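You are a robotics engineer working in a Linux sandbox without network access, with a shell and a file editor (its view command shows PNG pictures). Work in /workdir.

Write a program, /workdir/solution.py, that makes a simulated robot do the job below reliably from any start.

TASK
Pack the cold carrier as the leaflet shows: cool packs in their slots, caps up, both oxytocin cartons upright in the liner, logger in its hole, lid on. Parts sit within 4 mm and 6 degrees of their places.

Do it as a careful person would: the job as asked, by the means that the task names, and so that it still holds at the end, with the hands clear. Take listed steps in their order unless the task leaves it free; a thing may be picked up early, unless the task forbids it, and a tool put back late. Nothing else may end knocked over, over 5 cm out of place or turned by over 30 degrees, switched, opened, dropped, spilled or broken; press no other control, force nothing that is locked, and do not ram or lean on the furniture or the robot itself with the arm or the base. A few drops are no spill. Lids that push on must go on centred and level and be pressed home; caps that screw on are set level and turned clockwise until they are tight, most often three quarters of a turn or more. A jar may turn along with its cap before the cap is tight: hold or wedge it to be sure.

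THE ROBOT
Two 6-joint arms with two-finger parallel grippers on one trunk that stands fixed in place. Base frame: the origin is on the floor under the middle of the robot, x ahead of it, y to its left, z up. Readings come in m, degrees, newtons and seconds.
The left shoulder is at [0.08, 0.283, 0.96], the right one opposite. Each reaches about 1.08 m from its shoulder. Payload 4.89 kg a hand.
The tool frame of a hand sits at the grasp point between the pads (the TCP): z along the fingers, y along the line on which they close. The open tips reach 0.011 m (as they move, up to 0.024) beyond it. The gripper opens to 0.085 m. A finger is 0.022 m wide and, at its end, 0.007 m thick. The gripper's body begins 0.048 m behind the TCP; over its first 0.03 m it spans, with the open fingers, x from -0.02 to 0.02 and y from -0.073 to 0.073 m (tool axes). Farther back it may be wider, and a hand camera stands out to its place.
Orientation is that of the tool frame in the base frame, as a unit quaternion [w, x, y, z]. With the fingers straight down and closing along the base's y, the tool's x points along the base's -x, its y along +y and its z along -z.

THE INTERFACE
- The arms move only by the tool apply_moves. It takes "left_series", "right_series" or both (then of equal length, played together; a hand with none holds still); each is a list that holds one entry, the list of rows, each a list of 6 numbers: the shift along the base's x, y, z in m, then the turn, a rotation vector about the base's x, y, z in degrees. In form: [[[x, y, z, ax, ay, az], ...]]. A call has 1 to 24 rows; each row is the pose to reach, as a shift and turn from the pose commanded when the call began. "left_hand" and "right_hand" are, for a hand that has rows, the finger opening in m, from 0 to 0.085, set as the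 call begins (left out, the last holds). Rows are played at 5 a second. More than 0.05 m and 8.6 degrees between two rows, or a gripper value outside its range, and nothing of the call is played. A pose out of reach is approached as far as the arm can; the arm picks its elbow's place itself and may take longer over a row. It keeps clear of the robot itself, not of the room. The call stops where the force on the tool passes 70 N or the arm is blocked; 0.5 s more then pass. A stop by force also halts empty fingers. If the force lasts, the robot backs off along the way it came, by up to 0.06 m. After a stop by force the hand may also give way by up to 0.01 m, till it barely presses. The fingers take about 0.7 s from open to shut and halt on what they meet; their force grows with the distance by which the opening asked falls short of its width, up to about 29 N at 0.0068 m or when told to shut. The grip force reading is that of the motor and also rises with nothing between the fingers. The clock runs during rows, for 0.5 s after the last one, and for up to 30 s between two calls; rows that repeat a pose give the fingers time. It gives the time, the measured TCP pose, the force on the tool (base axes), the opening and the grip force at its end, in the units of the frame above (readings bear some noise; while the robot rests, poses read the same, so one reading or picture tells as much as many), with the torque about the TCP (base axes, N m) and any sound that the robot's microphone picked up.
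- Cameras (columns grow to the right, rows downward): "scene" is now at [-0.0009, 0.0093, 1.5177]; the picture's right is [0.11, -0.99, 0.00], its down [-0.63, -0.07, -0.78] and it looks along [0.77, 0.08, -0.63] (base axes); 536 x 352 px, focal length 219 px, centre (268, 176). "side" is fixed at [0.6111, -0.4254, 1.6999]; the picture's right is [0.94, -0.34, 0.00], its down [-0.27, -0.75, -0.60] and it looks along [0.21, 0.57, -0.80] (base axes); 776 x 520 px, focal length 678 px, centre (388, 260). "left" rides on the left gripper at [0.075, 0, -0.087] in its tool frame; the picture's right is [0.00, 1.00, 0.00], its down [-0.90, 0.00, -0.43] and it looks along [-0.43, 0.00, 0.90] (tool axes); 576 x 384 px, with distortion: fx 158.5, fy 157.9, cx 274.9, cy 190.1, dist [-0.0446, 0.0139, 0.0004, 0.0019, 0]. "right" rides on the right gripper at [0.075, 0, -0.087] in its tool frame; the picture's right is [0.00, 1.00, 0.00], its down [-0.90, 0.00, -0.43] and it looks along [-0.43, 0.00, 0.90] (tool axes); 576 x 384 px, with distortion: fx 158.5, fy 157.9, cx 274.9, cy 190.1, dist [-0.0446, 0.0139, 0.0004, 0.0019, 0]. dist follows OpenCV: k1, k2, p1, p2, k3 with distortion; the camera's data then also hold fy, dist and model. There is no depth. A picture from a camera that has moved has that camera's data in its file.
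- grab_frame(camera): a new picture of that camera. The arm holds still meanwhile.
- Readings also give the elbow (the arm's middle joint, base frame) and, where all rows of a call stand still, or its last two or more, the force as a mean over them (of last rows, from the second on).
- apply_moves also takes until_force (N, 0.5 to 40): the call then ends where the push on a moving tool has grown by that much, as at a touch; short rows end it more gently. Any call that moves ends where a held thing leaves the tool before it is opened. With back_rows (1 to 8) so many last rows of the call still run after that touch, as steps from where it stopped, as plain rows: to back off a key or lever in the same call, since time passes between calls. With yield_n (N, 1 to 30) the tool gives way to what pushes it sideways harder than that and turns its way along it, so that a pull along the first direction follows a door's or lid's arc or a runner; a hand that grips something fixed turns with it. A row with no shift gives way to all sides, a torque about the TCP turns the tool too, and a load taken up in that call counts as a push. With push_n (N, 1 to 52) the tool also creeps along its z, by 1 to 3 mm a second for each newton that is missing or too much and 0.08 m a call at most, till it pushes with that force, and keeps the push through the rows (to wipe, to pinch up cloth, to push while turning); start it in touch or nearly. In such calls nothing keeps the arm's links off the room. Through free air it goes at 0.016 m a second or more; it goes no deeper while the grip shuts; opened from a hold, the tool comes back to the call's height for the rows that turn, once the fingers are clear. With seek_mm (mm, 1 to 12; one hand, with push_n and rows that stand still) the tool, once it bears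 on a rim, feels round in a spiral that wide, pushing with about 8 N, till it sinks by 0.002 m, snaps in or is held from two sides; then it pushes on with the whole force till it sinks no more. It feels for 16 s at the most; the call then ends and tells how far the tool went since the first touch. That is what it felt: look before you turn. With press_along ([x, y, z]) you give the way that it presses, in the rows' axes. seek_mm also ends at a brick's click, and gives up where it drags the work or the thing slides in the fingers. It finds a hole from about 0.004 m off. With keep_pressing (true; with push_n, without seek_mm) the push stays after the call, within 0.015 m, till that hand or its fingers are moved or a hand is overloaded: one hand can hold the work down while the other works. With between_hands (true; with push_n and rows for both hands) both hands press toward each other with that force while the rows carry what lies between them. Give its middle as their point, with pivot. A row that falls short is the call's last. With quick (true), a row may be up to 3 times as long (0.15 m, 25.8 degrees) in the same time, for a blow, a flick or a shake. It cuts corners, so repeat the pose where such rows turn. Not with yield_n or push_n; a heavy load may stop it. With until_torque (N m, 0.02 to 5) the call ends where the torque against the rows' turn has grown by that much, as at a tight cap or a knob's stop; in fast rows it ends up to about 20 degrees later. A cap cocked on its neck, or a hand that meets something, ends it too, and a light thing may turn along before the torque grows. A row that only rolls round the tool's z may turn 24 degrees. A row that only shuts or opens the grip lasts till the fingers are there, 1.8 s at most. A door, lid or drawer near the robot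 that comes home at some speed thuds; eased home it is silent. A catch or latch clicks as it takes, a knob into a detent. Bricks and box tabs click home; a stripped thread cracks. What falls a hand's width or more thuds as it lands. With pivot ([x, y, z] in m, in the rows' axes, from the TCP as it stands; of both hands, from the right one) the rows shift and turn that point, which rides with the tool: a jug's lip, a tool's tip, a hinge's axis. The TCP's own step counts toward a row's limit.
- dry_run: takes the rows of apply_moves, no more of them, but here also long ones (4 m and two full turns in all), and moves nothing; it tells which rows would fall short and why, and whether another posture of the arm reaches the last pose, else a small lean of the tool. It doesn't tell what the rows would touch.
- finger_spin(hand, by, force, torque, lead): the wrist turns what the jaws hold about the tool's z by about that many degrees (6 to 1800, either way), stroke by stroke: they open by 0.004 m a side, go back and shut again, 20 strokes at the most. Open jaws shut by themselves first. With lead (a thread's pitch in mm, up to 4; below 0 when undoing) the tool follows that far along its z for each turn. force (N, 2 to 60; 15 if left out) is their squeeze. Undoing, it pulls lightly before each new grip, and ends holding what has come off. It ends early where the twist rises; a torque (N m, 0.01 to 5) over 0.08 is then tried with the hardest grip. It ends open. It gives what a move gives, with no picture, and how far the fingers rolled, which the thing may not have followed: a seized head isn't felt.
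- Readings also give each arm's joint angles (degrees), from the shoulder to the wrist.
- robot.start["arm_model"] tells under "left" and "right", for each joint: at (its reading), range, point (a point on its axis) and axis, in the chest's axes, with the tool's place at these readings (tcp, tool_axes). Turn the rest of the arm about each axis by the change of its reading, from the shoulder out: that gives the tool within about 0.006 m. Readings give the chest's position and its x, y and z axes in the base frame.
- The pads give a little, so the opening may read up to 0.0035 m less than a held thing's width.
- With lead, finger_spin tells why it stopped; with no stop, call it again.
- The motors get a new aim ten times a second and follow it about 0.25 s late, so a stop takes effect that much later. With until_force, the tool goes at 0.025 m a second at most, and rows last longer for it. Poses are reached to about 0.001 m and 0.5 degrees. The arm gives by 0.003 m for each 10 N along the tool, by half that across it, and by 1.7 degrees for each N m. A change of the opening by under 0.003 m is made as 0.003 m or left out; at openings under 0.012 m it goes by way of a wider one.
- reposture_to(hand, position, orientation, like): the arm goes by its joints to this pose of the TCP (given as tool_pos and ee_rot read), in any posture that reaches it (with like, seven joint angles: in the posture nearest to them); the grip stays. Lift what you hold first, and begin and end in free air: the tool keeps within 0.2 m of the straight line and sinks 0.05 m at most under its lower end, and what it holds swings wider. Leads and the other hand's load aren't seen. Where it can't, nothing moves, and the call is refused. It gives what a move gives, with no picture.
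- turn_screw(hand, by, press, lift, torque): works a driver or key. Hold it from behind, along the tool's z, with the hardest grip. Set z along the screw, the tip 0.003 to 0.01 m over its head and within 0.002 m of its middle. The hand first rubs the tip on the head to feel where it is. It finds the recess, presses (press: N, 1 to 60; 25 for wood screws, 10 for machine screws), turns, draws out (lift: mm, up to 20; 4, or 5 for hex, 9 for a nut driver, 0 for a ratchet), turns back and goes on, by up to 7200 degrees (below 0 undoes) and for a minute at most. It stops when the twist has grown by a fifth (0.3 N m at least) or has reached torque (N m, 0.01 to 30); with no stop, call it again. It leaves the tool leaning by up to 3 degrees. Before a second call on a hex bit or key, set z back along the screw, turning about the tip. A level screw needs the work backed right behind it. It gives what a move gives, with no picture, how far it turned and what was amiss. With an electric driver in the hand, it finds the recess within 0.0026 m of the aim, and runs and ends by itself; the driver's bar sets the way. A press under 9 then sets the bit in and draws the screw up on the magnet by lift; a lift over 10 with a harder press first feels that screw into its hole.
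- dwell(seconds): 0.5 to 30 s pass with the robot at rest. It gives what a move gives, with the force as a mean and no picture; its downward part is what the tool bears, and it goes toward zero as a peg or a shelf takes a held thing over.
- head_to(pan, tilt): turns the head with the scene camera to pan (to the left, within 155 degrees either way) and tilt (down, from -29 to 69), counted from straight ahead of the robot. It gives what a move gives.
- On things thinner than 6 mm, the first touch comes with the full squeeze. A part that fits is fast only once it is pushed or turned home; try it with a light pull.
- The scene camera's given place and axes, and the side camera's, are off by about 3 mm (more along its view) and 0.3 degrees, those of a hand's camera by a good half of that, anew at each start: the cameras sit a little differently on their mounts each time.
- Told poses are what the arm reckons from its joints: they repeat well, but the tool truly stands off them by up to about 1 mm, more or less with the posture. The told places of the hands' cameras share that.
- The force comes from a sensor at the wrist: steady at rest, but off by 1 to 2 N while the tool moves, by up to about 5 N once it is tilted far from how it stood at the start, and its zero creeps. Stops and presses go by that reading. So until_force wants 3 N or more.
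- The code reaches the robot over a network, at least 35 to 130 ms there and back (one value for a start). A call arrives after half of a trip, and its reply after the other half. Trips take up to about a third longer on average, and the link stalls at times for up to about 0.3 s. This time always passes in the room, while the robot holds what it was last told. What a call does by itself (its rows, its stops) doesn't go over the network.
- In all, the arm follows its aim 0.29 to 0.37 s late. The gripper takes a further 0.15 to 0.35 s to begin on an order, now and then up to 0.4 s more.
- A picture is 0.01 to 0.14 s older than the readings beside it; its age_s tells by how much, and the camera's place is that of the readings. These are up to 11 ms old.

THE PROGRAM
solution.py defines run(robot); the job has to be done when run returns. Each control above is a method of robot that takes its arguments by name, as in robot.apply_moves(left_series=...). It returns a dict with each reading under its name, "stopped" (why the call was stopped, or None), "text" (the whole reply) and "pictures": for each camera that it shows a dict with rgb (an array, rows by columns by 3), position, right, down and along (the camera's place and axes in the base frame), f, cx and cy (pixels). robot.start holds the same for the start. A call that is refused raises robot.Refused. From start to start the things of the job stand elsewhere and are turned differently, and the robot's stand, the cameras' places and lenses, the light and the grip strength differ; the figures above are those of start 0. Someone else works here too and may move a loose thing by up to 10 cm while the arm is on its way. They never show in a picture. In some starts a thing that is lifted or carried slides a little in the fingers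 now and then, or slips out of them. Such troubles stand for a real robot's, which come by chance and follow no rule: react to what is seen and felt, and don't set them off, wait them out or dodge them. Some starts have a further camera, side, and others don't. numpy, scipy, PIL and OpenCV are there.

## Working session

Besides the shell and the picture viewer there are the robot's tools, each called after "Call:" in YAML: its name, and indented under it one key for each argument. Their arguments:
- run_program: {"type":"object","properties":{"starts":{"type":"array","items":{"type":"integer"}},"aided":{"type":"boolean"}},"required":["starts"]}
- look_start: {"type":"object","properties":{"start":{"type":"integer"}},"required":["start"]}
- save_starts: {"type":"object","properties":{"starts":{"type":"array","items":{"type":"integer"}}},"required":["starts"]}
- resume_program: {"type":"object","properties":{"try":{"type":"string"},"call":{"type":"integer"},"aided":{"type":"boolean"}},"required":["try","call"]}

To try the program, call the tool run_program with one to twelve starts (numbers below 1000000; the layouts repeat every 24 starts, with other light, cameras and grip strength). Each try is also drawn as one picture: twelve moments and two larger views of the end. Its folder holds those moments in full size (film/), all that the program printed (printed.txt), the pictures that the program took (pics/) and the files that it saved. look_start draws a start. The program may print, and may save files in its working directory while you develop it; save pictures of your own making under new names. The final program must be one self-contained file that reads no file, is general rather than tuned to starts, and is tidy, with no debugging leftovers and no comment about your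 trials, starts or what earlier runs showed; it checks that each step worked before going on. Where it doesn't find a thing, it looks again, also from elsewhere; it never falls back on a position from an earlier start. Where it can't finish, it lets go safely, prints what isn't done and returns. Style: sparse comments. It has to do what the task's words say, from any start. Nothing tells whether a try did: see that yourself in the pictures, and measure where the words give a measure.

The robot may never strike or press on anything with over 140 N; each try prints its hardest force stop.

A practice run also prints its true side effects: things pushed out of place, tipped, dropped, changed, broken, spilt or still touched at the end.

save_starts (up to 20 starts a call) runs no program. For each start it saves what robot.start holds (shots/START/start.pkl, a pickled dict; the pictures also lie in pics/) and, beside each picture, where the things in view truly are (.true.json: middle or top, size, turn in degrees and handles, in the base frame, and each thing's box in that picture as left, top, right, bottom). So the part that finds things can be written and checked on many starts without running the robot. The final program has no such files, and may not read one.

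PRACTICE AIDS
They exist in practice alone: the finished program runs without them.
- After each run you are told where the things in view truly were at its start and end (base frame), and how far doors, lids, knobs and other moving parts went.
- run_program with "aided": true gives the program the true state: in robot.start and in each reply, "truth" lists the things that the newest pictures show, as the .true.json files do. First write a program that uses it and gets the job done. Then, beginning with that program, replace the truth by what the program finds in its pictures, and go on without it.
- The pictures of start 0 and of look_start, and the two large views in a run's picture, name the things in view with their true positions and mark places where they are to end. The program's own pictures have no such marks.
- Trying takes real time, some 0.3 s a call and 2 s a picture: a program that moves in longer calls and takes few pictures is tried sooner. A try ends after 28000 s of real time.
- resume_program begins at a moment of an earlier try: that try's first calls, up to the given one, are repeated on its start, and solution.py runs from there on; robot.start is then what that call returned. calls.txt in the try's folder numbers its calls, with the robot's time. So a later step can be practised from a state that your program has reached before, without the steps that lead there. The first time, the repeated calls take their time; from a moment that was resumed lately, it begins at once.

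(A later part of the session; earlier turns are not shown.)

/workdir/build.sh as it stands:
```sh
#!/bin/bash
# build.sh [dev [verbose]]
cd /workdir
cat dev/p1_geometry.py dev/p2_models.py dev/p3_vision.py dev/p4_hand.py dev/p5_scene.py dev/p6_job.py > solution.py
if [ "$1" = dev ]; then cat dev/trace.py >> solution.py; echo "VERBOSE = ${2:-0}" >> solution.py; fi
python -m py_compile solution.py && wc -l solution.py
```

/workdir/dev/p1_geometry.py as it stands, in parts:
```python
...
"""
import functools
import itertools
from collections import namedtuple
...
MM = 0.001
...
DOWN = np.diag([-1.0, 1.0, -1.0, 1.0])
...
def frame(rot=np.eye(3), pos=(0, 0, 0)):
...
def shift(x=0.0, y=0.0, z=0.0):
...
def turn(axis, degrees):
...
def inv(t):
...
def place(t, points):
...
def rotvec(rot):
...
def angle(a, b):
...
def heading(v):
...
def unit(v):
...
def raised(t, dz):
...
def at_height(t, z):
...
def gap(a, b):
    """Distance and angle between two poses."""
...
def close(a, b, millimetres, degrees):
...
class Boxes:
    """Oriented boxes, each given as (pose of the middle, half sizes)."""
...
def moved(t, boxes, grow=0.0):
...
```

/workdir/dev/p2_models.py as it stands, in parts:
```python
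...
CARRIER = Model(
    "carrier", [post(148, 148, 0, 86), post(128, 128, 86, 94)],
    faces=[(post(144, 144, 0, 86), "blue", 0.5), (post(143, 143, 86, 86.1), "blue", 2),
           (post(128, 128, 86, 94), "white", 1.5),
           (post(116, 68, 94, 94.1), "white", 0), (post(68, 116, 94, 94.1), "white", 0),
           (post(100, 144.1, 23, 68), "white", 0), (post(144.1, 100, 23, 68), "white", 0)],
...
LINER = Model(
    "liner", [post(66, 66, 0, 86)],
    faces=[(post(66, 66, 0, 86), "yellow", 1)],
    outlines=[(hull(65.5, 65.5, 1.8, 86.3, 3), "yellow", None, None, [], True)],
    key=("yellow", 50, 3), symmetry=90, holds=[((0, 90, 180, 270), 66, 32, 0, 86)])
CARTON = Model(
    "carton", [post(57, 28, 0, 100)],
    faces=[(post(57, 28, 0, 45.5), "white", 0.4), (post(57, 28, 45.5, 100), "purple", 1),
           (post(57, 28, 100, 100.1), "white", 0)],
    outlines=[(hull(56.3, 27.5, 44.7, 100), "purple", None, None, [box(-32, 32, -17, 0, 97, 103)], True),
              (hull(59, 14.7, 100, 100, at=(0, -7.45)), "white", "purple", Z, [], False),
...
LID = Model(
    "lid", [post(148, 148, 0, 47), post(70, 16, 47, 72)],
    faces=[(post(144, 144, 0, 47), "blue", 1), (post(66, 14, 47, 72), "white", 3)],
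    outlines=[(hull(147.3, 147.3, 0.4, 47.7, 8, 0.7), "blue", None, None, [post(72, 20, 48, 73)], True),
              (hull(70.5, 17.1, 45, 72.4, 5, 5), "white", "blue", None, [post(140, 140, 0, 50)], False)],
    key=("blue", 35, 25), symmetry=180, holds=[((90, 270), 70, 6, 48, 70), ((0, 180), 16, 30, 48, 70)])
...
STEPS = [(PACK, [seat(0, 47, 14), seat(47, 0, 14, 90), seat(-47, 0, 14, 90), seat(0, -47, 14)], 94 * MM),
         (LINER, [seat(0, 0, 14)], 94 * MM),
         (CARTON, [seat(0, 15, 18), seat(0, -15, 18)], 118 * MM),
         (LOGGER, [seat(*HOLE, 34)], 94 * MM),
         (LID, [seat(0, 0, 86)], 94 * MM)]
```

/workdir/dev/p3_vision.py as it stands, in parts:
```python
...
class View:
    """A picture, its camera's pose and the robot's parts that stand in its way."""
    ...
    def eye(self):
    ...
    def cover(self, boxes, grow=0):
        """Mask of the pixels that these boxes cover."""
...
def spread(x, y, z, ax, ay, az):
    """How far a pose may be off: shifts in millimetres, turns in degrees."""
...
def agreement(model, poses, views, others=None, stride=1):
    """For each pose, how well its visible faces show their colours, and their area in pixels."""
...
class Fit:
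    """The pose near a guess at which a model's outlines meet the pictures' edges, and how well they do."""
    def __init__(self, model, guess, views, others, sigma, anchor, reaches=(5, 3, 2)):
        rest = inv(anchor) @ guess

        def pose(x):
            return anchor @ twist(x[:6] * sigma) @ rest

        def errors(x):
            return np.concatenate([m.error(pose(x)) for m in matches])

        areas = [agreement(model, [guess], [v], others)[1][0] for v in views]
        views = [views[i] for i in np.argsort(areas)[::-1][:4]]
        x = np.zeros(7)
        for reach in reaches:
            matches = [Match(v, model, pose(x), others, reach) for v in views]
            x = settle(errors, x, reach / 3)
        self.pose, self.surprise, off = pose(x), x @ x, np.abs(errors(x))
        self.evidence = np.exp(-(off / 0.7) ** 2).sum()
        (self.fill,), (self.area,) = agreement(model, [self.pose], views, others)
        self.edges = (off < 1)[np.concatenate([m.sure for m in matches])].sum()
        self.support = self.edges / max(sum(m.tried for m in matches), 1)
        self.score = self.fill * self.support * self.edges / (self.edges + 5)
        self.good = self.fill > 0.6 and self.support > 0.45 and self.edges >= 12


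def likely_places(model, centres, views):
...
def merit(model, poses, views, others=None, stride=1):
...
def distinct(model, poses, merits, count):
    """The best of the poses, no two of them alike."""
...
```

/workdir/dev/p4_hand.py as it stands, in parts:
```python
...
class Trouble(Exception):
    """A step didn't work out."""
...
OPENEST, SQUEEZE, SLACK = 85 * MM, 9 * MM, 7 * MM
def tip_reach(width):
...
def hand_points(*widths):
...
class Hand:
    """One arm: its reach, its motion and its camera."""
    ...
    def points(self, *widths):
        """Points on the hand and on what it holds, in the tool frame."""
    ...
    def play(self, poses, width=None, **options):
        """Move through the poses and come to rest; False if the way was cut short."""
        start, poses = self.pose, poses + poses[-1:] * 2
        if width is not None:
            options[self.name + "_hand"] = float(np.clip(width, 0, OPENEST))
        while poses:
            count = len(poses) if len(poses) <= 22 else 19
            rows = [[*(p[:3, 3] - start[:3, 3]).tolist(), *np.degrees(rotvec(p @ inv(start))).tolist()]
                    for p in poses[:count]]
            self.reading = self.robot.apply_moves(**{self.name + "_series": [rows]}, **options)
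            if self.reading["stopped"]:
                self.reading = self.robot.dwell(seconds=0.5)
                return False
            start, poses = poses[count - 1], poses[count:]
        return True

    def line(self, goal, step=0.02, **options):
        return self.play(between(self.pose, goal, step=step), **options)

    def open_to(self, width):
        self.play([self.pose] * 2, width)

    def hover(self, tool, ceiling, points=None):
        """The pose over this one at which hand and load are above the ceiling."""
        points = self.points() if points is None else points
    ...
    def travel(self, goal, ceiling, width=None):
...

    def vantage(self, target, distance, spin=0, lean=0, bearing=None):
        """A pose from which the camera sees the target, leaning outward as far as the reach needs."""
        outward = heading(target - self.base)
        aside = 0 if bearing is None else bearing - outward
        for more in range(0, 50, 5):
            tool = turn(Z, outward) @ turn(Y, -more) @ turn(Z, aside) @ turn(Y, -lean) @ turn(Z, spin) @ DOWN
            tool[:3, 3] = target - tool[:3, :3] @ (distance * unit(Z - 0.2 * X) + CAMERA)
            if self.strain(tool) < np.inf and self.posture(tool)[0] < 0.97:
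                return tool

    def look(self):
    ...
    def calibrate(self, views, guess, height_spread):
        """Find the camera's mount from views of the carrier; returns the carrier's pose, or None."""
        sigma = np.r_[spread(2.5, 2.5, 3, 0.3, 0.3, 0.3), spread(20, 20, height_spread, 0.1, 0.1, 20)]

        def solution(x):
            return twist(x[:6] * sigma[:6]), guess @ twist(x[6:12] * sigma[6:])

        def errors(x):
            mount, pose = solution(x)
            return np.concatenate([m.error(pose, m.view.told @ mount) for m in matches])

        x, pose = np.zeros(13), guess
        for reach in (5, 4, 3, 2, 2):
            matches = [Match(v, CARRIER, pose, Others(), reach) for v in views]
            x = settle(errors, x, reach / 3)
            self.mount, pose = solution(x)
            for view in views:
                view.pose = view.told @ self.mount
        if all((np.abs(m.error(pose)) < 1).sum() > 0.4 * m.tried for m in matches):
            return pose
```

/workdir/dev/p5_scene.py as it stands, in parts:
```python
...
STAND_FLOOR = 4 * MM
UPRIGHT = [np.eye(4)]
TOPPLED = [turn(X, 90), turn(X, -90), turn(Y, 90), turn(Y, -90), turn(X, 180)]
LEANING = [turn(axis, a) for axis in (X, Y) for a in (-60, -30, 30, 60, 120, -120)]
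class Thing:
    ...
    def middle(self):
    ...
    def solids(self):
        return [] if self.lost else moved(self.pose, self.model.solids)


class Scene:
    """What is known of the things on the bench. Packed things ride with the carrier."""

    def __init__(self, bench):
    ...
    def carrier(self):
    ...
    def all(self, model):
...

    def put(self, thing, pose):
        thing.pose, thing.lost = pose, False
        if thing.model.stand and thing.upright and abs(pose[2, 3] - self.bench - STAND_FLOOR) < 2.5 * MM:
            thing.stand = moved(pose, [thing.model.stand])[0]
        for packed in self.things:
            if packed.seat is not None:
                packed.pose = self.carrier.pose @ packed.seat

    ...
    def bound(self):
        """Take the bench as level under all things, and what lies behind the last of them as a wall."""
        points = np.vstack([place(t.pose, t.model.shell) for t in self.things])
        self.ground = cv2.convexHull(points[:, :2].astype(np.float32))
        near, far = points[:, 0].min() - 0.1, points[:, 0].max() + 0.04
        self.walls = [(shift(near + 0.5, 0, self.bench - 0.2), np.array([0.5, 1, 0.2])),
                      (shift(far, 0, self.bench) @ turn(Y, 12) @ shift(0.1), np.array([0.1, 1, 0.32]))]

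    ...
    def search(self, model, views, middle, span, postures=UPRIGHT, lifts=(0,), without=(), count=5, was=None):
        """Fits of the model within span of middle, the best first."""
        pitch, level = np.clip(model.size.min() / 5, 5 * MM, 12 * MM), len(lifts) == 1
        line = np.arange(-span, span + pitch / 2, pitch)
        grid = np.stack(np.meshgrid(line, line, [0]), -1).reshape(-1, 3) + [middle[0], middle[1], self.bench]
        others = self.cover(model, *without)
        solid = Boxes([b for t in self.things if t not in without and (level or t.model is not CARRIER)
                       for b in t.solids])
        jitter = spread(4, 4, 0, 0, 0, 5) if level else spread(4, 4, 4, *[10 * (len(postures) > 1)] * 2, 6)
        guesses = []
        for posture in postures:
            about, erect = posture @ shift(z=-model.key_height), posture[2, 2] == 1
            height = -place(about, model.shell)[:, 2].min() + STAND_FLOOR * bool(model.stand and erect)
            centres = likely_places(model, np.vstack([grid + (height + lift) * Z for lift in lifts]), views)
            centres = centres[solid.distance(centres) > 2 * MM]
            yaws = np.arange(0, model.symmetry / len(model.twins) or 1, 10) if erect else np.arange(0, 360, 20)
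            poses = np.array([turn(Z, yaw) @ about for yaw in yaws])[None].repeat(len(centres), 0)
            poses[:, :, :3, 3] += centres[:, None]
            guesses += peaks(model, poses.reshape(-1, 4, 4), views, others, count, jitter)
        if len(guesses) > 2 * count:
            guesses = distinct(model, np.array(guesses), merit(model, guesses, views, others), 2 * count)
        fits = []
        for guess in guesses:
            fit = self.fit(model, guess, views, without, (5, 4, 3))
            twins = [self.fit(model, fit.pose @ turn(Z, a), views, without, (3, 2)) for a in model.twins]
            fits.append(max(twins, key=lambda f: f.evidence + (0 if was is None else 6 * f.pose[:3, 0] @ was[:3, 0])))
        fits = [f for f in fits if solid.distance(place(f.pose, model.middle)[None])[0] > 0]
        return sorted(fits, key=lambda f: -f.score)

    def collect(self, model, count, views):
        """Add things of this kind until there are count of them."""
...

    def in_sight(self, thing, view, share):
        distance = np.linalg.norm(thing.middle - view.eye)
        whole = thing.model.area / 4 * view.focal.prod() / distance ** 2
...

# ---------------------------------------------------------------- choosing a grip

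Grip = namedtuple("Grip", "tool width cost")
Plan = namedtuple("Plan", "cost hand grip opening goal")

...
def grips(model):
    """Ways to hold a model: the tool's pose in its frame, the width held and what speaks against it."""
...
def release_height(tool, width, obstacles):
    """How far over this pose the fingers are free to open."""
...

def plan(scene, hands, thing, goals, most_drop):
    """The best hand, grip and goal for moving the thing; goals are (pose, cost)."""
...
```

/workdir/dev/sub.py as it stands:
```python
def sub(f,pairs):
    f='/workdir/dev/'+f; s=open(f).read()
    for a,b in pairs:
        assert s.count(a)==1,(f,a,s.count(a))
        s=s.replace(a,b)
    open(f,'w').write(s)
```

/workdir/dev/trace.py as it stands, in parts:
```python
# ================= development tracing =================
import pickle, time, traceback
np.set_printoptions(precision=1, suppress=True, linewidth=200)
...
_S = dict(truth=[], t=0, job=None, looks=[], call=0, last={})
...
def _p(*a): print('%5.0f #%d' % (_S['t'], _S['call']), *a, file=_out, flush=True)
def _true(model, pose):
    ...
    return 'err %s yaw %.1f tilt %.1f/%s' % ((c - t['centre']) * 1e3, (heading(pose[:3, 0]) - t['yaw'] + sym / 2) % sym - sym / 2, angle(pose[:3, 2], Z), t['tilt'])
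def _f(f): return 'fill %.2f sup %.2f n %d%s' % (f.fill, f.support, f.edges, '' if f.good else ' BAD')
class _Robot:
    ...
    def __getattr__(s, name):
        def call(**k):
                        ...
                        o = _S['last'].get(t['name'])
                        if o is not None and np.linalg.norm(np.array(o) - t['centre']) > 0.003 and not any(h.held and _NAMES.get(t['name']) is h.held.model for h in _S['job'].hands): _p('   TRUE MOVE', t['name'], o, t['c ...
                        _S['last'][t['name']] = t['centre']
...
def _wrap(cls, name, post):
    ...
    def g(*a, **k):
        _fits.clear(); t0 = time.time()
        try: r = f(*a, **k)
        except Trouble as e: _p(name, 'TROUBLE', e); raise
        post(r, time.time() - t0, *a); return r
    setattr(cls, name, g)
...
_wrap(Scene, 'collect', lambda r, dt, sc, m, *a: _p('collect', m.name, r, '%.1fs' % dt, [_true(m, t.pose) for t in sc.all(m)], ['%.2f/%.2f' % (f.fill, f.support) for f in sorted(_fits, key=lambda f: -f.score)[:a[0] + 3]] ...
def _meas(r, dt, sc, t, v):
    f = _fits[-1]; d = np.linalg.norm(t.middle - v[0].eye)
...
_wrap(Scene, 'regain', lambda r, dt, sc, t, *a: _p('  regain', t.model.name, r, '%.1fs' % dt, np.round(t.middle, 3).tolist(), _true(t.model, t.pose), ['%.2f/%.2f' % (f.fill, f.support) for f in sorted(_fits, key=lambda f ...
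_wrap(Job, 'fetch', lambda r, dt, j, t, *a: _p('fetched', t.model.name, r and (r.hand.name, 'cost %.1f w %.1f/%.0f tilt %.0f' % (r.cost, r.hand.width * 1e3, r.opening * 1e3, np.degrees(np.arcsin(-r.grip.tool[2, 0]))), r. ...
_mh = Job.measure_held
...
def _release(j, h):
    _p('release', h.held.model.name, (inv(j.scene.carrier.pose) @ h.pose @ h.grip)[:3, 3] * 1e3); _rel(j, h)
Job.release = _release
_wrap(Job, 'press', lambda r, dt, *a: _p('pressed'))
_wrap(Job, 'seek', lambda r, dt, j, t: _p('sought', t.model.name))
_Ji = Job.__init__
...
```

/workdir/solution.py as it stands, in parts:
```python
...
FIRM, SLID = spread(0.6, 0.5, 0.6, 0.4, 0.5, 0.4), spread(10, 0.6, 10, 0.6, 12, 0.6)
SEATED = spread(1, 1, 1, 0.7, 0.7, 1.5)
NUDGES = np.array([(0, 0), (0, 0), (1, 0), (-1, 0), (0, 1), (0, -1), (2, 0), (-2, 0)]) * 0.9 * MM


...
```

```bash
cd /workdir && cat > dev/p6_job.py <<'E'

# ---------------------------------------------------------------- the job

ROUGH_BENCH = 0.85
FIRM, SLID = spread(0.6, 0.5, 0.6, 0.4, 0.5, 0.4), spread(8, 0.6, 10, 0.6, 8, 0.6)
NUDGES = np.array([(0, 0), (0, 0), (1, 0), (-1, 0), (0, 1), (0, -1), (2, 0), (-2, 0)]) * 0.9 * MM


class Job:
    def __init__(self, robot):
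        self.robot, self.scene = robot, Scene(ROUGH_BENCH)
        self.hands = [Hand(robot, name) for name in ("left", "right")]

    # -- looking

    def park(self, hand):
        spot = np.r_[hand.base[:2] + (0.47, 0), self.scene.bench + 0.33]
        goal = frame(pos=spot) @ DOWN
        if hand.held:
            swing = turn(Z, -heading(hand.pose[:3, 3] - hand.base))
            goal = frame((swing @ hand.pose)[:3, :3], spot)
        if np.linalg.norm(hand.pose[:3, 3] - spot) > 0.03:
            hand.travel(goal, self.scene.ceiling(hand.held))

    def make_way(self, hand):
        for other in self.hands:
            if other is not hand:
                self.park(other)

    def view_from(self, hand, tool):
        self.make_way(hand)
        hand.travel(tool, self.scene.ceiling(*(h.held for h in self.hands)) + 0.02,
                    None if hand.width > 0.08 else OPENEST)
        return hand.look()

    def tour(self, middle, offsets, distance, spin, lean):
        """Views of places round middle, each taken by the nearer free hand."""
        views = []
        for offset in offsets:
            target = np.r_[middle[:2] + offset, self.scene.bench + 0.06]
            free = sorted((h for h in self.hands if not h.held), key=lambda h: np.linalg.norm(h.base - target))
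            for hand in free:
                tool = hand.vantage(target, distance, spin, lean)
                if tool is not None:
                    views.append(self.view_from(hand, tool))
                    break
        return views

    def sweeps(self):
        """Views of the whole bench, each lot from new sides."""
        corners = [(0, 0.16), (0.17, 0.12), (0.17, -0.12), (0, -0.18)]
        for spin, lean, wide in ((0, 5, 1), (80, 0, 1), (-80, 0, 1.3), (150, 25, 1)):
            corners = corners[::-1]
            yield self.tour(self.scene.carrier.middle, np.array(corners) * [1, wide], 0.28, spin, lean)

    def sight_carrier(self):
        """Rough places of the carrier, from the head's camera."""
        pan, tilt = self.robot.start["head pan, tilt"]
        for aside in (0, 25, -25):
            if aside:
                self.robot.head_to(pan=pan + aside, tilt=tilt)
            view = View(self.robot.grab_frame(camera="scene")["pictures"]["scene"])
            for fit in self.scene.search(CARRIER, [view], (0.7, 0), 0.45)[:2]:
                if fit.fill > 0.5:
                    yield fit.pose

    def calibrate(self, hand, rough):
        """Calibrate the hand's camera on the carrier; returns the views taken, or none if it failed."""
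        scene, target, first = self.scene, place(rough, 0.08 * Z), not self.scene.things
        tools = [hand.vantage(target, d, spin, lean) for d, spin, lean in
                 ((0.28, 0, 25), (0.22, 85, 0), (0.2, 0, 0), (0.22, -85, 0), (0.24, -150, 25))]
        hand.mount = np.eye(4)
        views = [self.view_from(hand, tool) for tool in tools if tool is not None]
        lifts = np.arange(-0.03, 0.031, 0.015) if first else (0,)
        for fit in scene.search(CARRIER, views, target, 0.09, lifts=lifts, without=scene.things, count=3)[:2]:
            guess = frame(pos=fit.pose[:3, 3]) @ turn(Z, heading(fit.pose[:3, 0]))
            pose = hand.calibrate(views, guess if first else at_height(guess, scene.bench), 10 if first else 0.7)
            if pose is not None:
                scene.bench = pose[2, 3] if first else (scene.bench + pose[2, 3]) / 2
                scene.things = [Thing(CARRIER, pose)]
                return views
        return []

    def gather(self, views):
        """Look the bench over until all parts are known."""
        for more in self.sweeps():
            views += more
            if all([self.scene.collect(model, len(seats), views) for model, seats, _ in STEPS[::-1]]):
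                break
            views = more
        self.scene.bound()

    def survey(self):
        views = []
        for hand in self.hands:
            self.park(hand)
        for hand in self.hands:
            for rough in itertools.chain([t.pose for t in self.scene.things], self.sight_carrier()):
                taken = self.calibrate(hand, rough)
                if taken:
                    views += taken
                    break
                self.park(hand)
            else:
                raise Trouble("the carrier wasn't found")
        self.gather(views)

    def seek(self, thing, seats=()):
        """Look for a thing that isn't where it was, near its last place first."""
        scene, views = self.scene, []
        thing.lost = True
        near = [view for distance, spin in ((0.28, 0), (0.24, 85), (0.24, -85))
                for view in self.tour(thing.middle, [(0, 0)], distance, spin, 0)]
        for more in itertools.chain([near], self.sweeps()):
            views = views[-3:] + more
            if thing is not scene.carrier and not scene.measure(scene.carrier, more):
                scene.regain(scene.carrier, more, False)
            if scene.find_seated(thing, seats, views) or scene.regain(thing, views, True):
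                return
        raise Trouble(f"the {thing.model.name} wasn't found")

    def review(self, view, target=None):
        """Check the loose things in this view; True if any of them has moved."""
        scene, changed = self.scene, False
        for thing in sorted(scene.things, key=lambda t: t is not target):
            loose = thing.seat is None and not thing.lost and all(h.held is not thing for h in self.hands)
            if not loose or not (thing is target or scene.in_sight(thing, view)):
                continue
            before = thing.pose
            if not scene.measure(thing, [view], thing is target) and not scene.regain(thing, [view], False):
                self.seek(thing)
                return True
            changed |= not thing.near(before, 6, 8)
        return changed

    # -- picking up

    def fetch(self, thing, goals, most_drop):
        """Pick the thing up with a grip that suits one of the goals; None if there is no such grip."""
        scene = self.scene
        for _ in range(5):
            chosen = plan(scene, self.hands, thing, goals(), most_drop, grips(thing.model))
            if chosen is None:
                return None
            self.make_way(chosen.hand)
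            chosen.hand.travel(thing.pose @ chosen.grip.tool, scene.ceiling(), chosen.opening)
            if not self.review(chosen.hand.look(), thing):
                self.grasp(chosen.hand, thing, chosen.grip, chosen.opening)
                return chosen
        raise Trouble(f"the {thing.model.name} isn't seen twice in one place")

    def grasp(self, hand, thing, grip, opening):
        scene, name, tool = self.scene, thing.model.name, thing.pose @ grip.tool
        hand.line(at_height(tool, hand.pose[2, 3]))
        thing.lost = not hand.line(tool, until_force=5)
        if thing.lost:
            raise Trouble(f"the fingers met something above the {name}")
        view = hand.look()
        thing.lost = not scene.measure(thing, [view]) and scene.fill(thing, view) < 0.55
        if thing.lost:
            raise Trouble(f"the {name} isn't between the fingers")
        off = place(inv(hand.pose) @ thing.pose, grip.tool[:3, 3])[1]
        if abs(off) > 0.8 * MM:
            hand.line(hand.pose @ shift(y=off))
        hand.open_to(grip.width - SQUEEZE)
        hand.held_width = grip.width
        thing.lost = not hand.gripping
        if thing.lost:
            hand.open_to(opening)
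            raise Trouble(f"the fingers didn't close on the {name}")
        seen = inv(hand.pose) @ thing.pose @ grip.tool
        pitch = np.degrees(rotvec(seen)[1])
        hand.grip = hand.taken = shift(seen[0, 3], 0, seen[2, 3]) @ turn(Y, pitch) @ inv(grip.tool)
        hand.held = thing
        hand.lift(scene.ceiling(thing))

    def measure_held(self, hand, view):
        """Find how the thing lies in the fingers now."""
        thing, tool = hand.held, hand.pose
        model, others = thing.model, self.scene.cover(thing.model, thing)
        firm = Fit(model, tool @ hand.taken, [view], others, FIRM, tool)
        guesses = [tool @ hand.taken]
        if firm.score < 0.7 or firm.surprise > 12:
            slides = itertools.product(range(-15, 16, 3), range(-9, 22, 3), range(-44, 45, 4))
            poses = [tool @ shift(x * MM, 0, z * MM) @ turn(Y, a) @ hand.taken for x, z, a in slides]
            guesses += list(distinct(model, np.array(poses), merit(model, poses, [view]), 4))
        slid = max((Fit(model, g, [view], others, SLID, tool) for g in guesses), key=lambda f: f.fill * f.evidence)
        if slid.good and (firm.surprise > 12 or slid.evidence > 1.15 * firm.evidence + 2):
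            hand.grip = hand.taken = inv(tool) @ slid.pose
        elif firm.good:
            hand.grip = inv(tool) @ firm.pose
        thing.pose = tool @ hand.grip

    # -- putting down

    def release(self, hand):
        hand.held = None
        hand.open_to(hand.held_width + SLACK)
        hand.lift(self.scene.ceiling())

    def set_down(self, hand, rest):
        """Lower the held thing onto the bench by touch and let go."""
        scene, thing = self.scene, hand.held
        hand.travel(rest @ inv(hand.grip), scene.ceiling(thing))
        view = hand.look()
        self.measure_held(hand, view)
        if self.review(view):
            raise Trouble("the bench has changed")
        tool = rest @ inv(hand.grip)
        hand.travel(tool, scene.ceiling(thing))
        drop = release_height(tool, hand.width, scene.obstacles(thing))
        hand.line(raised(tool, 0.015 + drop), until_force=4)
        hand.line(raised(tool, drop or -3 * MM), step=2 * MM, until_force=3)
        self.release(hand)
        thing.pose = rest
        thing.lost = not scene.measure(thing, [hand.look()])

    def approach(self, hand, seat):
        """Carry the held thing to its seat and find both anew, from where it leaves the carrier in view."""
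        scene, thing = self.scene, hand.held
        for _ in range(4):
            tool, ceiling = scene.carrier.pose @ seat @ inv(hand.grip), scene.ceiling(thing)
            aside = frame(pos=unit(tool[:3, 0] * [-1, -1, 0]) * max(thing.model.size[0] - 0.07, 0)) @ tool
            self.make_way(hand)
            hand.travel(aside if hand.strain(hand.hover(aside, ceiling)) < np.inf else tool, ceiling)
            view = hand.look()
            self.measure_held(hand, view)
            if scene.measure(scene.carrier, [view]):
                return hand.travel(scene.carrier.pose @ seat @ inv(hand.grip), ceiling)
            if not scene.regain(scene.carrier, [view], False):
                self.seek(scene.carrier)
        raise Trouble("the carrier isn't seen twice in one place")

    def align(self, hand, goal):
        """Bring the held thing to goal, a pose in the carrier."""
        scene, thing = self.scene, hand.held
        for _ in range(4):
            hand.line(scene.carrier.pose @ goal @ inv(hand.grip), until_force=5)
            view = hand.look()
            self.measure_held(hand, view)
            if not scene.measure(scene.carrier, [view]) and scene.fill(scene.carrier, view) < 0.55:
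                raise Trouble("the carrier has moved")
            if close(thing.pose, scene.carrier.pose @ goal, 2, 1.5):
                return hand.line(scene.carrier.pose @ goal @ inv(hand.grip), until_force=5)
        raise Trouble(f"the {thing.model.name} doesn't come to rest over its seat")

    def insert(self, hand, seat, mouth):
        """Lower the held thing into its seat as far as the fingers can go, and let go."""
        scene, thing = self.scene, hand.held
        self.approach(hand, seat)
        for nudge in NUDGES:
            toward = unit((hand.pose[:3, 0] @ scene.carrier.pose[:3, :3])[:2])
            goal = shift(*(nudge[0] * toward + nudge[1] * toward[::-1] * (-1, 1))) @ seat
            self.align(hand, at_height(goal, mouth + 5 * MM))
            start, home = hand.pose, scene.carrier.pose @ goal @ inv(hand.grip)
            drop = release_height(home, hand.width, scene.obstacles(thing))
            hand.line(raised(home, drop or -2 * MM), step=3 * MM, until_force=6)
            if hand.pose[2, 3] < max(home[2, 3] + drop + 3 * MM, start[2, 3] - 0.04):
                return self.release(hand)
            hand.line(start)
        raise Trouble(f"the {thing.model.name} doesn't go in")

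    def press(self, thing, seat, force):
        """Push the thing down into its seat with shut fingers; returns the hand used."""
        scene, model = self.scene, thing.model
        obstacles, options = scene.obstacles(thing), []
        spot = np.array([0, 0, model.size[2]]) + (model is LINER) * np.array([0, 32, 0]) * MM
        for hand, yaw, lean in itertools.product(self.hands, range(0, 360, 15), (0, 8, 16, 24)):
            lowest = tip_reach(0) + 11 * MM * np.tan(np.radians(lean))
            tool = frame(pos=place(scene.carrier.pose @ seat, spot)) @ turn(Z, yaw) @ turn(Y, -lean) @ DOWN
            tool = tool @ shift(z=-lowest)
            rise = obstacles.rise(place(tool, hand_points(0)), MM)
            over = hand.hover(tool, scene.ceiling(), hand_points(0))
            options.append((hand.strain(over, obstacles) + rise / MM, hand, raised(tool, rise or -force * 0.5 * MM)))
        cost, hand, tool = min(options, key=lambda o: o[0])
        if cost == np.inf:
            raise Trouble(f"the {model.name} is out of reach")
        self.make_way(hand)
        hand.travel(tool, scene.ceiling(), 0.0)
        hand.line(tool, step=3 * MM, until_force=force)
        hand.lift(scene.ceiling())
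        hand.open_to(OPENEST)
        return hand

    # -- the steps

    def bring(self, thing, seats, mouth):
        """Move the thing into one of the seats; returns the hand used, or None if no grip suits."""
        scene = self.scene
        aims = scene.aims(thing.model, seats)
        chosen = self.fetch(thing, lambda: [(scene.carrier.pose @ aim, cost) for aim, cost in aims], 0.045)
        if chosen:
            self.insert(chosen.hand, inv(scene.carrier.pose) @ chosen.goal if False else aims[chosen.index][0], mouth)
            return chosen.hand

    def rearrange(self, thing):
        """Stand the thing on a free place, or else take one of its neighbours away."""
        scene = self.scene
        loose = [t for t in scene.things[1:] if t.seat is None and not t.lost]
        for other in sorted(loose, key=lambda t: Boxes(t.solids).distance(thing.middle[None])[0])[:4]:
            chosen = self.fetch(other, lambda: scene.rests(other, thing), 0.008)
            if chosen:
                return self.set_down(chosen.hand, chosen.goal)
        raise Trouble(f"the {thing.model.name} can't be gripped")

    def pack(self, model, seats, mouth):
        """Put one more thing of this kind into the carrier."""
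        scene, pressed = self.scene, False
        if len(scene.all(model)) < len(seats) and not scene.loose(model):
            self.gather([])
        if not scene.loose(model):
            raise Trouble(f"a {model.name} wasn't found")
        seats, thing = scene.free(model, seats), scene.loose(model)[0]
        for _ in range(14):
            if thing.lost:
                self.seek(thing, seats)
            seat, proud = scene.seat_under(thing, seats)
            if proud < 3 * MM and (pressed or model is not LID):
                thing.seat = inv(scene.carrier.pose) @ raised(thing.pose, -proud)
                return
            try:
                if seat is not None and not pressed:
                    pressed, hand = True, self.press(thing, seat, 20 if model is LID else 10)
                else:
                    pressed = False
                    for thing in [thing] + [t for t in scene.loose(model) if t is not thing and not t.lost]:
                        hand = self.bring(thing, seats, mouth)
                        if hand:
                            break
                    else:
                        self.rearrange(thing)
                        continue
                view = hand.look()
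                scene.measure(scene.carrier, [view])
                thing.lost = not scene.find_seated(thing, seats, [view])
            except Trouble as why:
                print("Trying again:", why)
                self.recover()
        raise Trouble(f"a {model.name} wouldn't go in")

    def recover(self):
        """Bring both hands up and empty."""
        scene = self.scene
        for hand, _ in itertools.product(self.hands, range(3)):
            with contextlib.suppress(Trouble):
                hand.lift(scene.ceiling(hand.held))
                if hand.held:
                    grip = Grip(inv(hand.grip), hand.held_width, 0)
                    chosen = plan(scene, [hand], hand.held, scene.rests(hand.held), 0.015, [grip])
                    if chosen:
                        self.make_way(hand)
                        self.set_down(hand, chosen.goal)
        for hand in self.hands:
            if hand.held:
                thing = hand.held
                with contextlib.suppress(Trouble):
                    hand.line(raised(hand.pose, scene.bench - place(thing.pose, thing.model.shell)[:, 2].min()),
                              until_force=4)
                thing.lost = True
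                self.release(hand)

    def undone(self):
        return [model.name for model, seats, _ in STEPS if self.scene.free(model, seats)]


def run(robot):
    job = Job(robot)
    try:
        job.survey()
        for model, seats, mouth in STEPS:
            for _ in seats:
                job.pack(model, seats, mouth)
    except Trouble as why:
        print(f"Not done ({why}); still to pack:", ", ".join(job.undone()))
    with contextlib.suppress(Trouble):
        job.recover()
        for hand in job.hands:
            job.park(hand)
E
python - <<'E'
import sys; sys.path.insert(0,'/workdir/dev')
from sub import sub
sub('p6_job.py',[("inv(scene.carrier.pose) @ chosen.goal if False else aims[chosen.index][0]","aims[chosen.index][0]")])
sub('p1_geometry.py',[("import functools\n","import contextlib\nimport functools\n")])
sub('p3_vision.py',[
("""        self.score = self.fill * self.support * self.edges / (self.edges + 5)
        self.good = self.fill > 0.6 and self.support > 0.45 and self.edges >= 12
""","""        self.score = self.fill * self.support
        self.rank = self.score * self.edges / (self.edges + 25)
        self.good = self.fill > 0.55 and self.support > 0.55 and self.edges >= 12
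"""),
])
sub('p4_hand.py',[
('''        """Move through the poses and come to rest; False if the way was cut short."""
        start, poses = self.pose, poses + poses[-1:] * 2
''','''        """Move through the poses and come to rest; False if the way was cut short."""
        start, poses, stopped = self.pose, poses + poses[-1:] * 2, None
'''),
("""        while poses:
""","""        while poses and not stopped:
"""),
("""            self.reading = self.robot.apply_moves(**{self.name + "_series": [rows]}, **options)
            if self.reading["stopped"]:
                self.reading = self.robot.dwell(seconds=0.5)
                return False
            start, poses = poses[count - 1], poses[count:]
        return True
""","""            try:
                self.reading = self.robot.apply_moves(**{self.name + "_series": [rows]}, **options)
            except self.robot.Refused as why:
                raise Trouble(f"a move was refused: {why}")
            start, poses, stopped = poses[count - 1], poses[count:], self.reading["stopped"]
        if stopped:
            self.reading = self.robot.dwell(seconds=0.5)
        if self.held:
            thing = self.held
            thing.pose = self.pose @ self.grip
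            if not self.gripping:
                thing.lost, self.held = True, None
                raise Trouble(f"the {thing.model.name} has left the fingers")
        return not stopped
"""),
("def vantage(self, target, distance, spin=0, lean=0, bearing=None):","def vantage(self, target, distance, spin, lean):"),
("""        aside = 0 if bearing is None else bearing - outward
""",""),
("turn(Z, outward) @ turn(Y, -more) @ turn(Z, aside) @ turn(Y, -lean) @ turn(Z, spin) @ DOWN","turn(Z, outward) @ turn(Y, -lean - more) @ turn(Z, spin) @ DOWN"),
("> 0.4 * m.tried for m in matches","> 0.55 * m.tried for m in matches"),
])
s=open('/workdir/dev/p5_scene.py').read()
i=s.index("    def in_sight("); j=s.index("# ---------------------------------------------------------------- choosing")
s=s[:i]+'''    def fill(self, thing, view):
        return agreement(thing.model, [thing.pose], [view], self.cover(thing.model, thing))[0, 0]

    def in_sight(self, thing, view):
        distance = np.linalg.norm(thing.middle - view.eye)
        whole = thing.model.area / 4 * view.focal.prod() / distance ** 2
        area = agreement(thing.model, [thing.pose], [view], self.cover(thing.model, thing))[1, 0]
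        return distance < 0.4 and area > max(whole / 2, 100)

    def measure(self, thing, views, correct=True):
        """Whether these views show the thing in its known place, which they may then correct."""
        fit = self.fit(thing.model, thing.pose, views, [thing])
        there = fit.good and thing.near(fit.pose, 6, 6)
        if there and correct:
            self.put(thing, fit.pose)
        return there

    def regain(self, thing, views, anyhow):
        """Seek a thing that isn't where it was: standing, or else lying or caught on others."""
        tries = [(UPRIGHT, (0,), 0.15)]
        if anyhow:
            tries = [(UPRIGHT + TOPPLED, (0,), 0.35), (UPRIGHT + TOPPLED + LEANING, np.arange(0, 0.125, 0.008), 0.2)]
        riders = [t for t in self.things if t is thing or thing is self.carrier and t.seat is not None]
        fits = []
        for postures, lifts, span in tries:
            found = self.search(thing.model, views, thing.middle, span, postures, lifts, riders, was=thing.pose)
            fits = sorted(fits + [f for f in found if f.good], key=lambda f: -f.rank * (1 + 0.1 * f.pose[2, 2]))
            if fits and fits[0].score > 0.7:
                break
        if fits:
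            thing.stand = None if thing.pose[2, 3] < self.bench + 0.01 else thing.stand
            self.put(thing, fits[0].pose)
        return bool(fits)

    def free(self, model, seats):
        packed = [t.seat for t in self.all(model) if t.seat is not None]
        return [s for s in seats if all(gap(s, p)[0] > 0.01 for p in packed)]

    def aims(self, model, seats):
        """Where in the carrier to aim for these seats, in every turn that suits the model, with costs."""
        packed = [t.seat for t in self.all(CARTON) if t.seat is not None]
        if model is CARTON and packed:
            side, (x, y) = np.sign(seats[0][1, 3]), self.all(LINER)[0].seat[:2, 3]
            seats = [shift(x, (y + packed[0][1, 3] + side * 44.5 * MM) / 2, seats[0][2, 3])]
        turns = range(0, 360, min(model.symmetry, 180) or 30)
        return [(s @ turn(Z, a), 3 * (model.symmetry == 360 and a > 0)) for s in seats for a in turns]

    def find_seated(self, thing, seats, views):
        """Look for the thing in these seats, home or caught on the way down."""
        model, others, best = thing.model, self.cover(thing.model, thing), (0, None)
        for seat, a, z in itertools.product(seats, model.twins, np.arange(0, 0.05, 4 * MM)):
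            pose = raised(self.carrier.pose @ seat @ turn(Z, a), z)
            if agreement(model, [pose], views, others)[0, 0] > 0.5:
                fit = Fit(model, pose, views, others, SEATED, raised(pose, 0.05))
                weight = fit.good * fit.evidence * fit.score * (1 if z else 1.2) - fit.surprise / 3
                best = max(best, (weight, fit.pose), key=lambda b: b[0])
        if best[0]:
            self.put(thing, best[1])
        return best[0] > 0

    def seat_under(self, thing, seats):
        """The seat in which the thing stands, and how far it stands over its floor."""
        for seat, a in itertools.product(seats, range(0, 360, min(thing.model.symmetry, 180) or 360)):
            home = self.carrier.pose @ seat @ turn(Z, a)
            proud = thing.pose[2, 3] - home[2, 3]
            if thing.near(raised(home, proud), 3.8, 5.5):
                return seat, proud
        return None, np.inf

    def rests(self, thing, shun=None):
        """Poses for the thing on free parts of the bench, away from shun, with costs."""
        model, blocks = thing.model, Boxes(self.blocks(thing) + (shun.solids if shun else []))
        corner, far = self.ground.min(0)[0], self.ground.max(0)[0]
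        grid = np.array([(x, y, self.bench + 0.01) for x in np.arange(corner[0], far[0], 0.01)
                         for y in np.arange(corner[1], far[1], 0.01)])
        inside = np.array([cv2.pointPolygonTest(self.ground, tuple(p[:2]), True) for p in grid])
        space = np.minimum(blocks.distance(grid), inside + 0.025) * (inside > 0.015)
        spots = []
        for i in np.argsort(-space)[:400]:
            if space[i] > 0.015 and len(spots) < 5 and all(np.linalg.norm(grid[i] - p) > 0.04 for p in spots):
                spots.append(grid[i])
        postures = [turn(Z, heading(thing.pose[:3, 0]) + a) for a in range(0, 360, 30)]
        postures += [turn(Z, a) @ lying for a in range(0, 360, 90) for lying in TOPPLED[:4] if not thing.upright]
        goals = []
        for spot, posture in itertools.product(spots, postures):
            pose = frame(pos=spot) @ posture @ shift(*-model.middle)
            pose = raised(pose, self.bench - place(pose, model.shell)[:, 2].min())
            room = blocks.room(place(pose, model.shell), 0.03)
            if room > 5 * MM:
                goals.append((pose, (0.03 - room) * 100 + 12 * (1 - pose[2, 2]) + 2 * pose[0, 2]))
        return goals


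'''+s[j:]
i=s.index("def plan(")
s=s[:i]+'''def plan(scene, hands, thing, goals, most_drop, choices):
    """The best hand, grip and goal for moving the thing; goals are (pose, cost)."""
    obstacles, itself = scene.obstacles(thing), Boxes(thing.solids)
    ceiling, best, falls = scene.ceiling(thing), Plan(np.inf, *[None] * 5), {}

    def strain(hand, pose, grip):
        tool = pose @ grip.tool
        if tool[2, 2] > -np.cos(np.radians(58)) or hand.strain(tool) == np.inf:
            return np.inf
        lift = ceiling - place(pose, thing.model.shell)[:, 2].min()
        return max(hand.strain(tool, obstacles), hand.strain(raised(tool, max(lift, 0))))

    def fall(pose, grip):
        key = grip.width, (np.round(pose @ grip.tool, 4) + 0.0).tobytes()
        if key not in falls:
            drop = release_height(pose @ grip.tool, grip.width, obstacles) / MM
            falls[key] = 0.12 * drop + 0.2 * max(drop - 25, 0) if drop <= most_drop / MM else np.inf
        return falls[key]

    def entry(grip):
        tool, ways = thing.pose @ grip.tool, [(np.inf, None)]
        for play in (9, 6, 4):
            opening = min(grip.width + 2 * play * MM, OPENEST)
            room = obstacles.room(place(tool, hand_points(opening, grip.width))) / MM
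            if room > 1.5 and itself.room(place(tool, hand_points(opening))) > 3 * MM:
                ways.append((0.6 * max(7 - room, 0) + 0.3 * (9 - play), opening))
            if room > 7:
                break
        return min(ways, key=lambda w: w[0])

    for grip in choices:
        costs = [(grip.cost + strain(hand, thing.pose, grip), hand) for hand in hands if grip.cost < best.cost]
        if not any(cost < best.cost for cost, _ in costs):
            continue
        tight, opening = entry(grip)
        for (cost, hand), (index, (goal, extra)) in itertools.product(costs, enumerate(goals)):
            cost += tight + extra
            cost += strain(hand, goal, grip) if cost < best.cost else 0
            if cost < best.cost and cost + fall(goal, grip) < best.cost:
                best = Plan(cost + fall(goal, grip), hand, grip, opening, goal, index)
    return best if best.hand else None
'''
open('/workdir/dev/p5_scene.py','w').write(s)
sub('p5_scene.py',[
('"cost hand grip opening goal"','"cost hand grip opening goal index"'),
("UPRIGHT = [np.eye(4)]\n","SEATED = spread(1, 1, 1, 0.7, 0.7, 1.5)\nUPRIGHT = [np.eye(4)]\n"),
("""        return [] if self.lost else moved(self.pose, self.model.solids)
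""","""        return [] if self.lost else moved(self.pose, self.model.solids)

    def near(self, pose, millimetres, degrees):
        turned = gap(self.pose, pose)[1] if self.model.symmetry else angle(self.pose[:3, 2], pose[:3, 2])
        return turned < degrees and np.linalg.norm(place(pose, self.model.middle) - self.middle) < millimetres * MM
"""),
("""    def put(self, thing, pose):""","""    def loose(self, model):
        return sorted((t for t in self.all(model) if t.seat is None), key=lambda t: t.middle[0])

    def put(self, thing, pose):"""),
("(level or t.model is not CARRIER)","(level or t.model not in (CARRIER, LINER))"),
("return sorted(fits, key=lambda f: -f.score)","return sorted(fits, key=lambda f: -f.rank)"),
("""        self.ground = cv2.convexHull(points[:, :2].astype(np.float32))
""","""        points = points[:, :2] if self.ground is None else np.vstack([points[:, :2], self.ground[:, 0]])
        self.ground = cv2.convexHull(points.astype(np.float32))
"""),
])
t=open('/workdir/dev/trace.py').read()
import re
t=re.sub(r"_wrap\(Job, 'inspect'.*\n","""_wrap(Scene, 'find_seated', lambda r, dt, sc, t, s, v: _p('seated', t.model.name, r, '%.1fs' % dt, (inv(sc.carrier.pose) @ t.pose)[:3, 3] * 1e3, _fits and _f(max(_fits, key=lambda f: f.evidence * f.score)), _true(t.model, t.pose)))
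_wrap(Job, 'set_down', lambda r, dt, j, h, p: _p('NOTE set down', np.round(p[:3, 3], 3).tolist(), 'tilt %.0f' % angle(p[:3, 2], Z)))
_rec = Job.recover
def _recover(j):
    e = sys.exc_info()[1]
    if e: _p('TROUBLE', e)
    _rec(j)
Job.recover = _recover
""",t)
t=t.replace("import pickle,","import sys, pickle,").replace("def _meas(r, dt, sc, t, v):","def _meas(r, dt, sc, t, v, *a):").replace("lambda r, dt, j, t: _p('sought'","lambda r, dt, j, t, *a: _p('sought'")
t=t.replace("        try: r = f(*a, **k)\n        except Trouble as e: _p(name, 'TROUBLE', e); raise\n","        r = f(*a, **k)\n")
t=t.replace("'cost %.1f w","'%.0fs' % dt, 'cost %.1f w").replace("'' if f.good else ' BAD')","'' if f.good else ' BAD')")
t=t.replace("_p('   TRUE MOVE'","_S.get('rel', -9) + 3 < _S['call'] and _p('   TRUE MOVE'").replace("    _p('release',","    _S['rel'] = _S['call']; _p('release',")
open('/workdir/dev/trace.py','w').write(t)
E
./build.sh dev 1; cat dev/tplan.py | head -30
```

```text
1553 solution.py
import sys,pickle,glob,json,time
for f in ['p1_geometry','p2_models','p3_vision','p4_hand','p5_scene']: exec(open(f'/workdir/dev/{f}.py').read())
np.set_printoptions(precision=3,suppress=True,linewidth=200)
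NAMES={'cold carrier':CARRIER,'cool pack':PACK,'liner cup':LINER,'purple oxytocin carton':CARTON,'temperature logger':LOGGER,'carrier lid':LID}
def truth_scene(n):
    sc=Scene(0.85); T={}
    for f in glob.glob(f'/workdir/shots/{n}/pics/*.true.json'):
        for t in json.load(open(f))['things']:
            if t['name'] in NAMES: T[(t['name'],round(t['centre'][0],2),round(t['centre'][1],2))]=t
    for t in sorted(T.values(),key=lambda t:t['name']!='cold carrier'):
        p=shift(t['centre'][0],t['centre'][1],t['foot_top_z'][0])@turn(Z,t['yaw'])
        sc.things.append(Thing(NAMES[t['name']],p)); sc.put(sc.things[-1],p)
    sc.bound(); return sc
class R: pass
if __name__=='__main__':
  for n in map(int,sys.argv[1:]):
    r=R(); r.start=pickle.load(open(f'/workdir/shots/{n}/start.pkl','rb')); hands=[Hand(r,h) for h in('left','right')]
    sc=truth_scene(n); print('start',n,len(sc.things),[(round(h.posture(h.pose)[1],1),r.start[h.name+'_joint angles'][6]) for h in hands])
    for model,seats,mouth in STEPS:
        seats=list(seats)
        for th in sorted(sc.all(model),key=lambda t:t.pose[0,3]):
            turns=range(0,360,30) if model is LOGGER else range(0,360,min(model.symmetry,180))
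            G=[(i,s@turn(Z,a),3*(model is CARTON and a>0)) for i,s in enumerate(seats) for a in turns]
            t0=time.time(); p=plan(sc,hands,th,[(sc.carrier.pose@s,c) for i,s,c in G],0.045)
            if p is None: print('  ',model.name,'NO PLAN'); i,s=0,seats[0]
            else:
                i,s,c=G[p.goal]; a=th.pose@p.grip.tool; b=sc.carrier.pose@s@p.grip.tool; ob=sc.obstacles(th)
                print('   %-9s %-5s cost %4.1f w%2.0f open %2.0f tcp %s tilt %3.0f roll %4.0f %4.0f str %.2f room %4.1f drop %2.0f seat %s c%d %.1fs'%(model.name,p.hand.name,p.cost,p.grip.width/MM,p.opening/MM,np.round(p.grip.tool[:3,3]/MM),np.degrees(np.arcsin(-p.grip.tool[2,0])),p.hand.posture(a)[1],p.hand.posture(b)[1],p.hand.posture(a)[0],ob.distance(place(a,hand_points(p.opening,p.grip.width))).min()/MM,release_height(b,p.grip.width,ob)/MM,np.round(s[:2,3]/MM),c,time.time()-t0))
            seats.pop(i); th.seat=s; sc.put(sc.carrier,sc.carrier.pose)
```

```bash
cd /workdir && python - <<'E'
import sys; sys.path.insert(0,'/workdir/dev')
from sub import sub
sub('p6_job.py',[("""            if thing.lost:
                self.seek(thing, seats)
""","""            for lost in [t for t in scene.things if t.lost]:
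                self.seek(lost, seats if lost is thing else ())
""")])
sub('tplan.py',[("for i,s,c in G],0.045)","for i,s,c in G],0.045,grips(model))"),("G[p.goal]","G[p.index]")])
E
./build.sh dev 1; (python dev/tplan.py 0 1 2 3 4 5 6 7 8 9 10 11 > /tmp/a.txt 2>&1 & python dev/tplan.py 12 13 14 15 16 17 18 19 20 21 22 23 > /tmp/b.txt 2>&1; wait); cat /tmp/a.txt /tmp/b.txt | awk '/NO PLAN|Error/{print} /start/{s=$2} /cost/{for(i=1;i<=NF;i++){if($i=="cost")c=$(i+1); if($i=="room")r=$(i+1); if($i=="drop")d=$(i+1)}; if(c>7||r<4||d>28) print s,$0}' | cut -c1-150
```

```text
1553 solution.py
19    liner     left  cost  7.1 w66 open 84 tcp [16.  0. 93.] tilt  15 roll  -68   12 str 0.89 room 18.4 drop 26 seat [0. 0.] c0 4.8s
```

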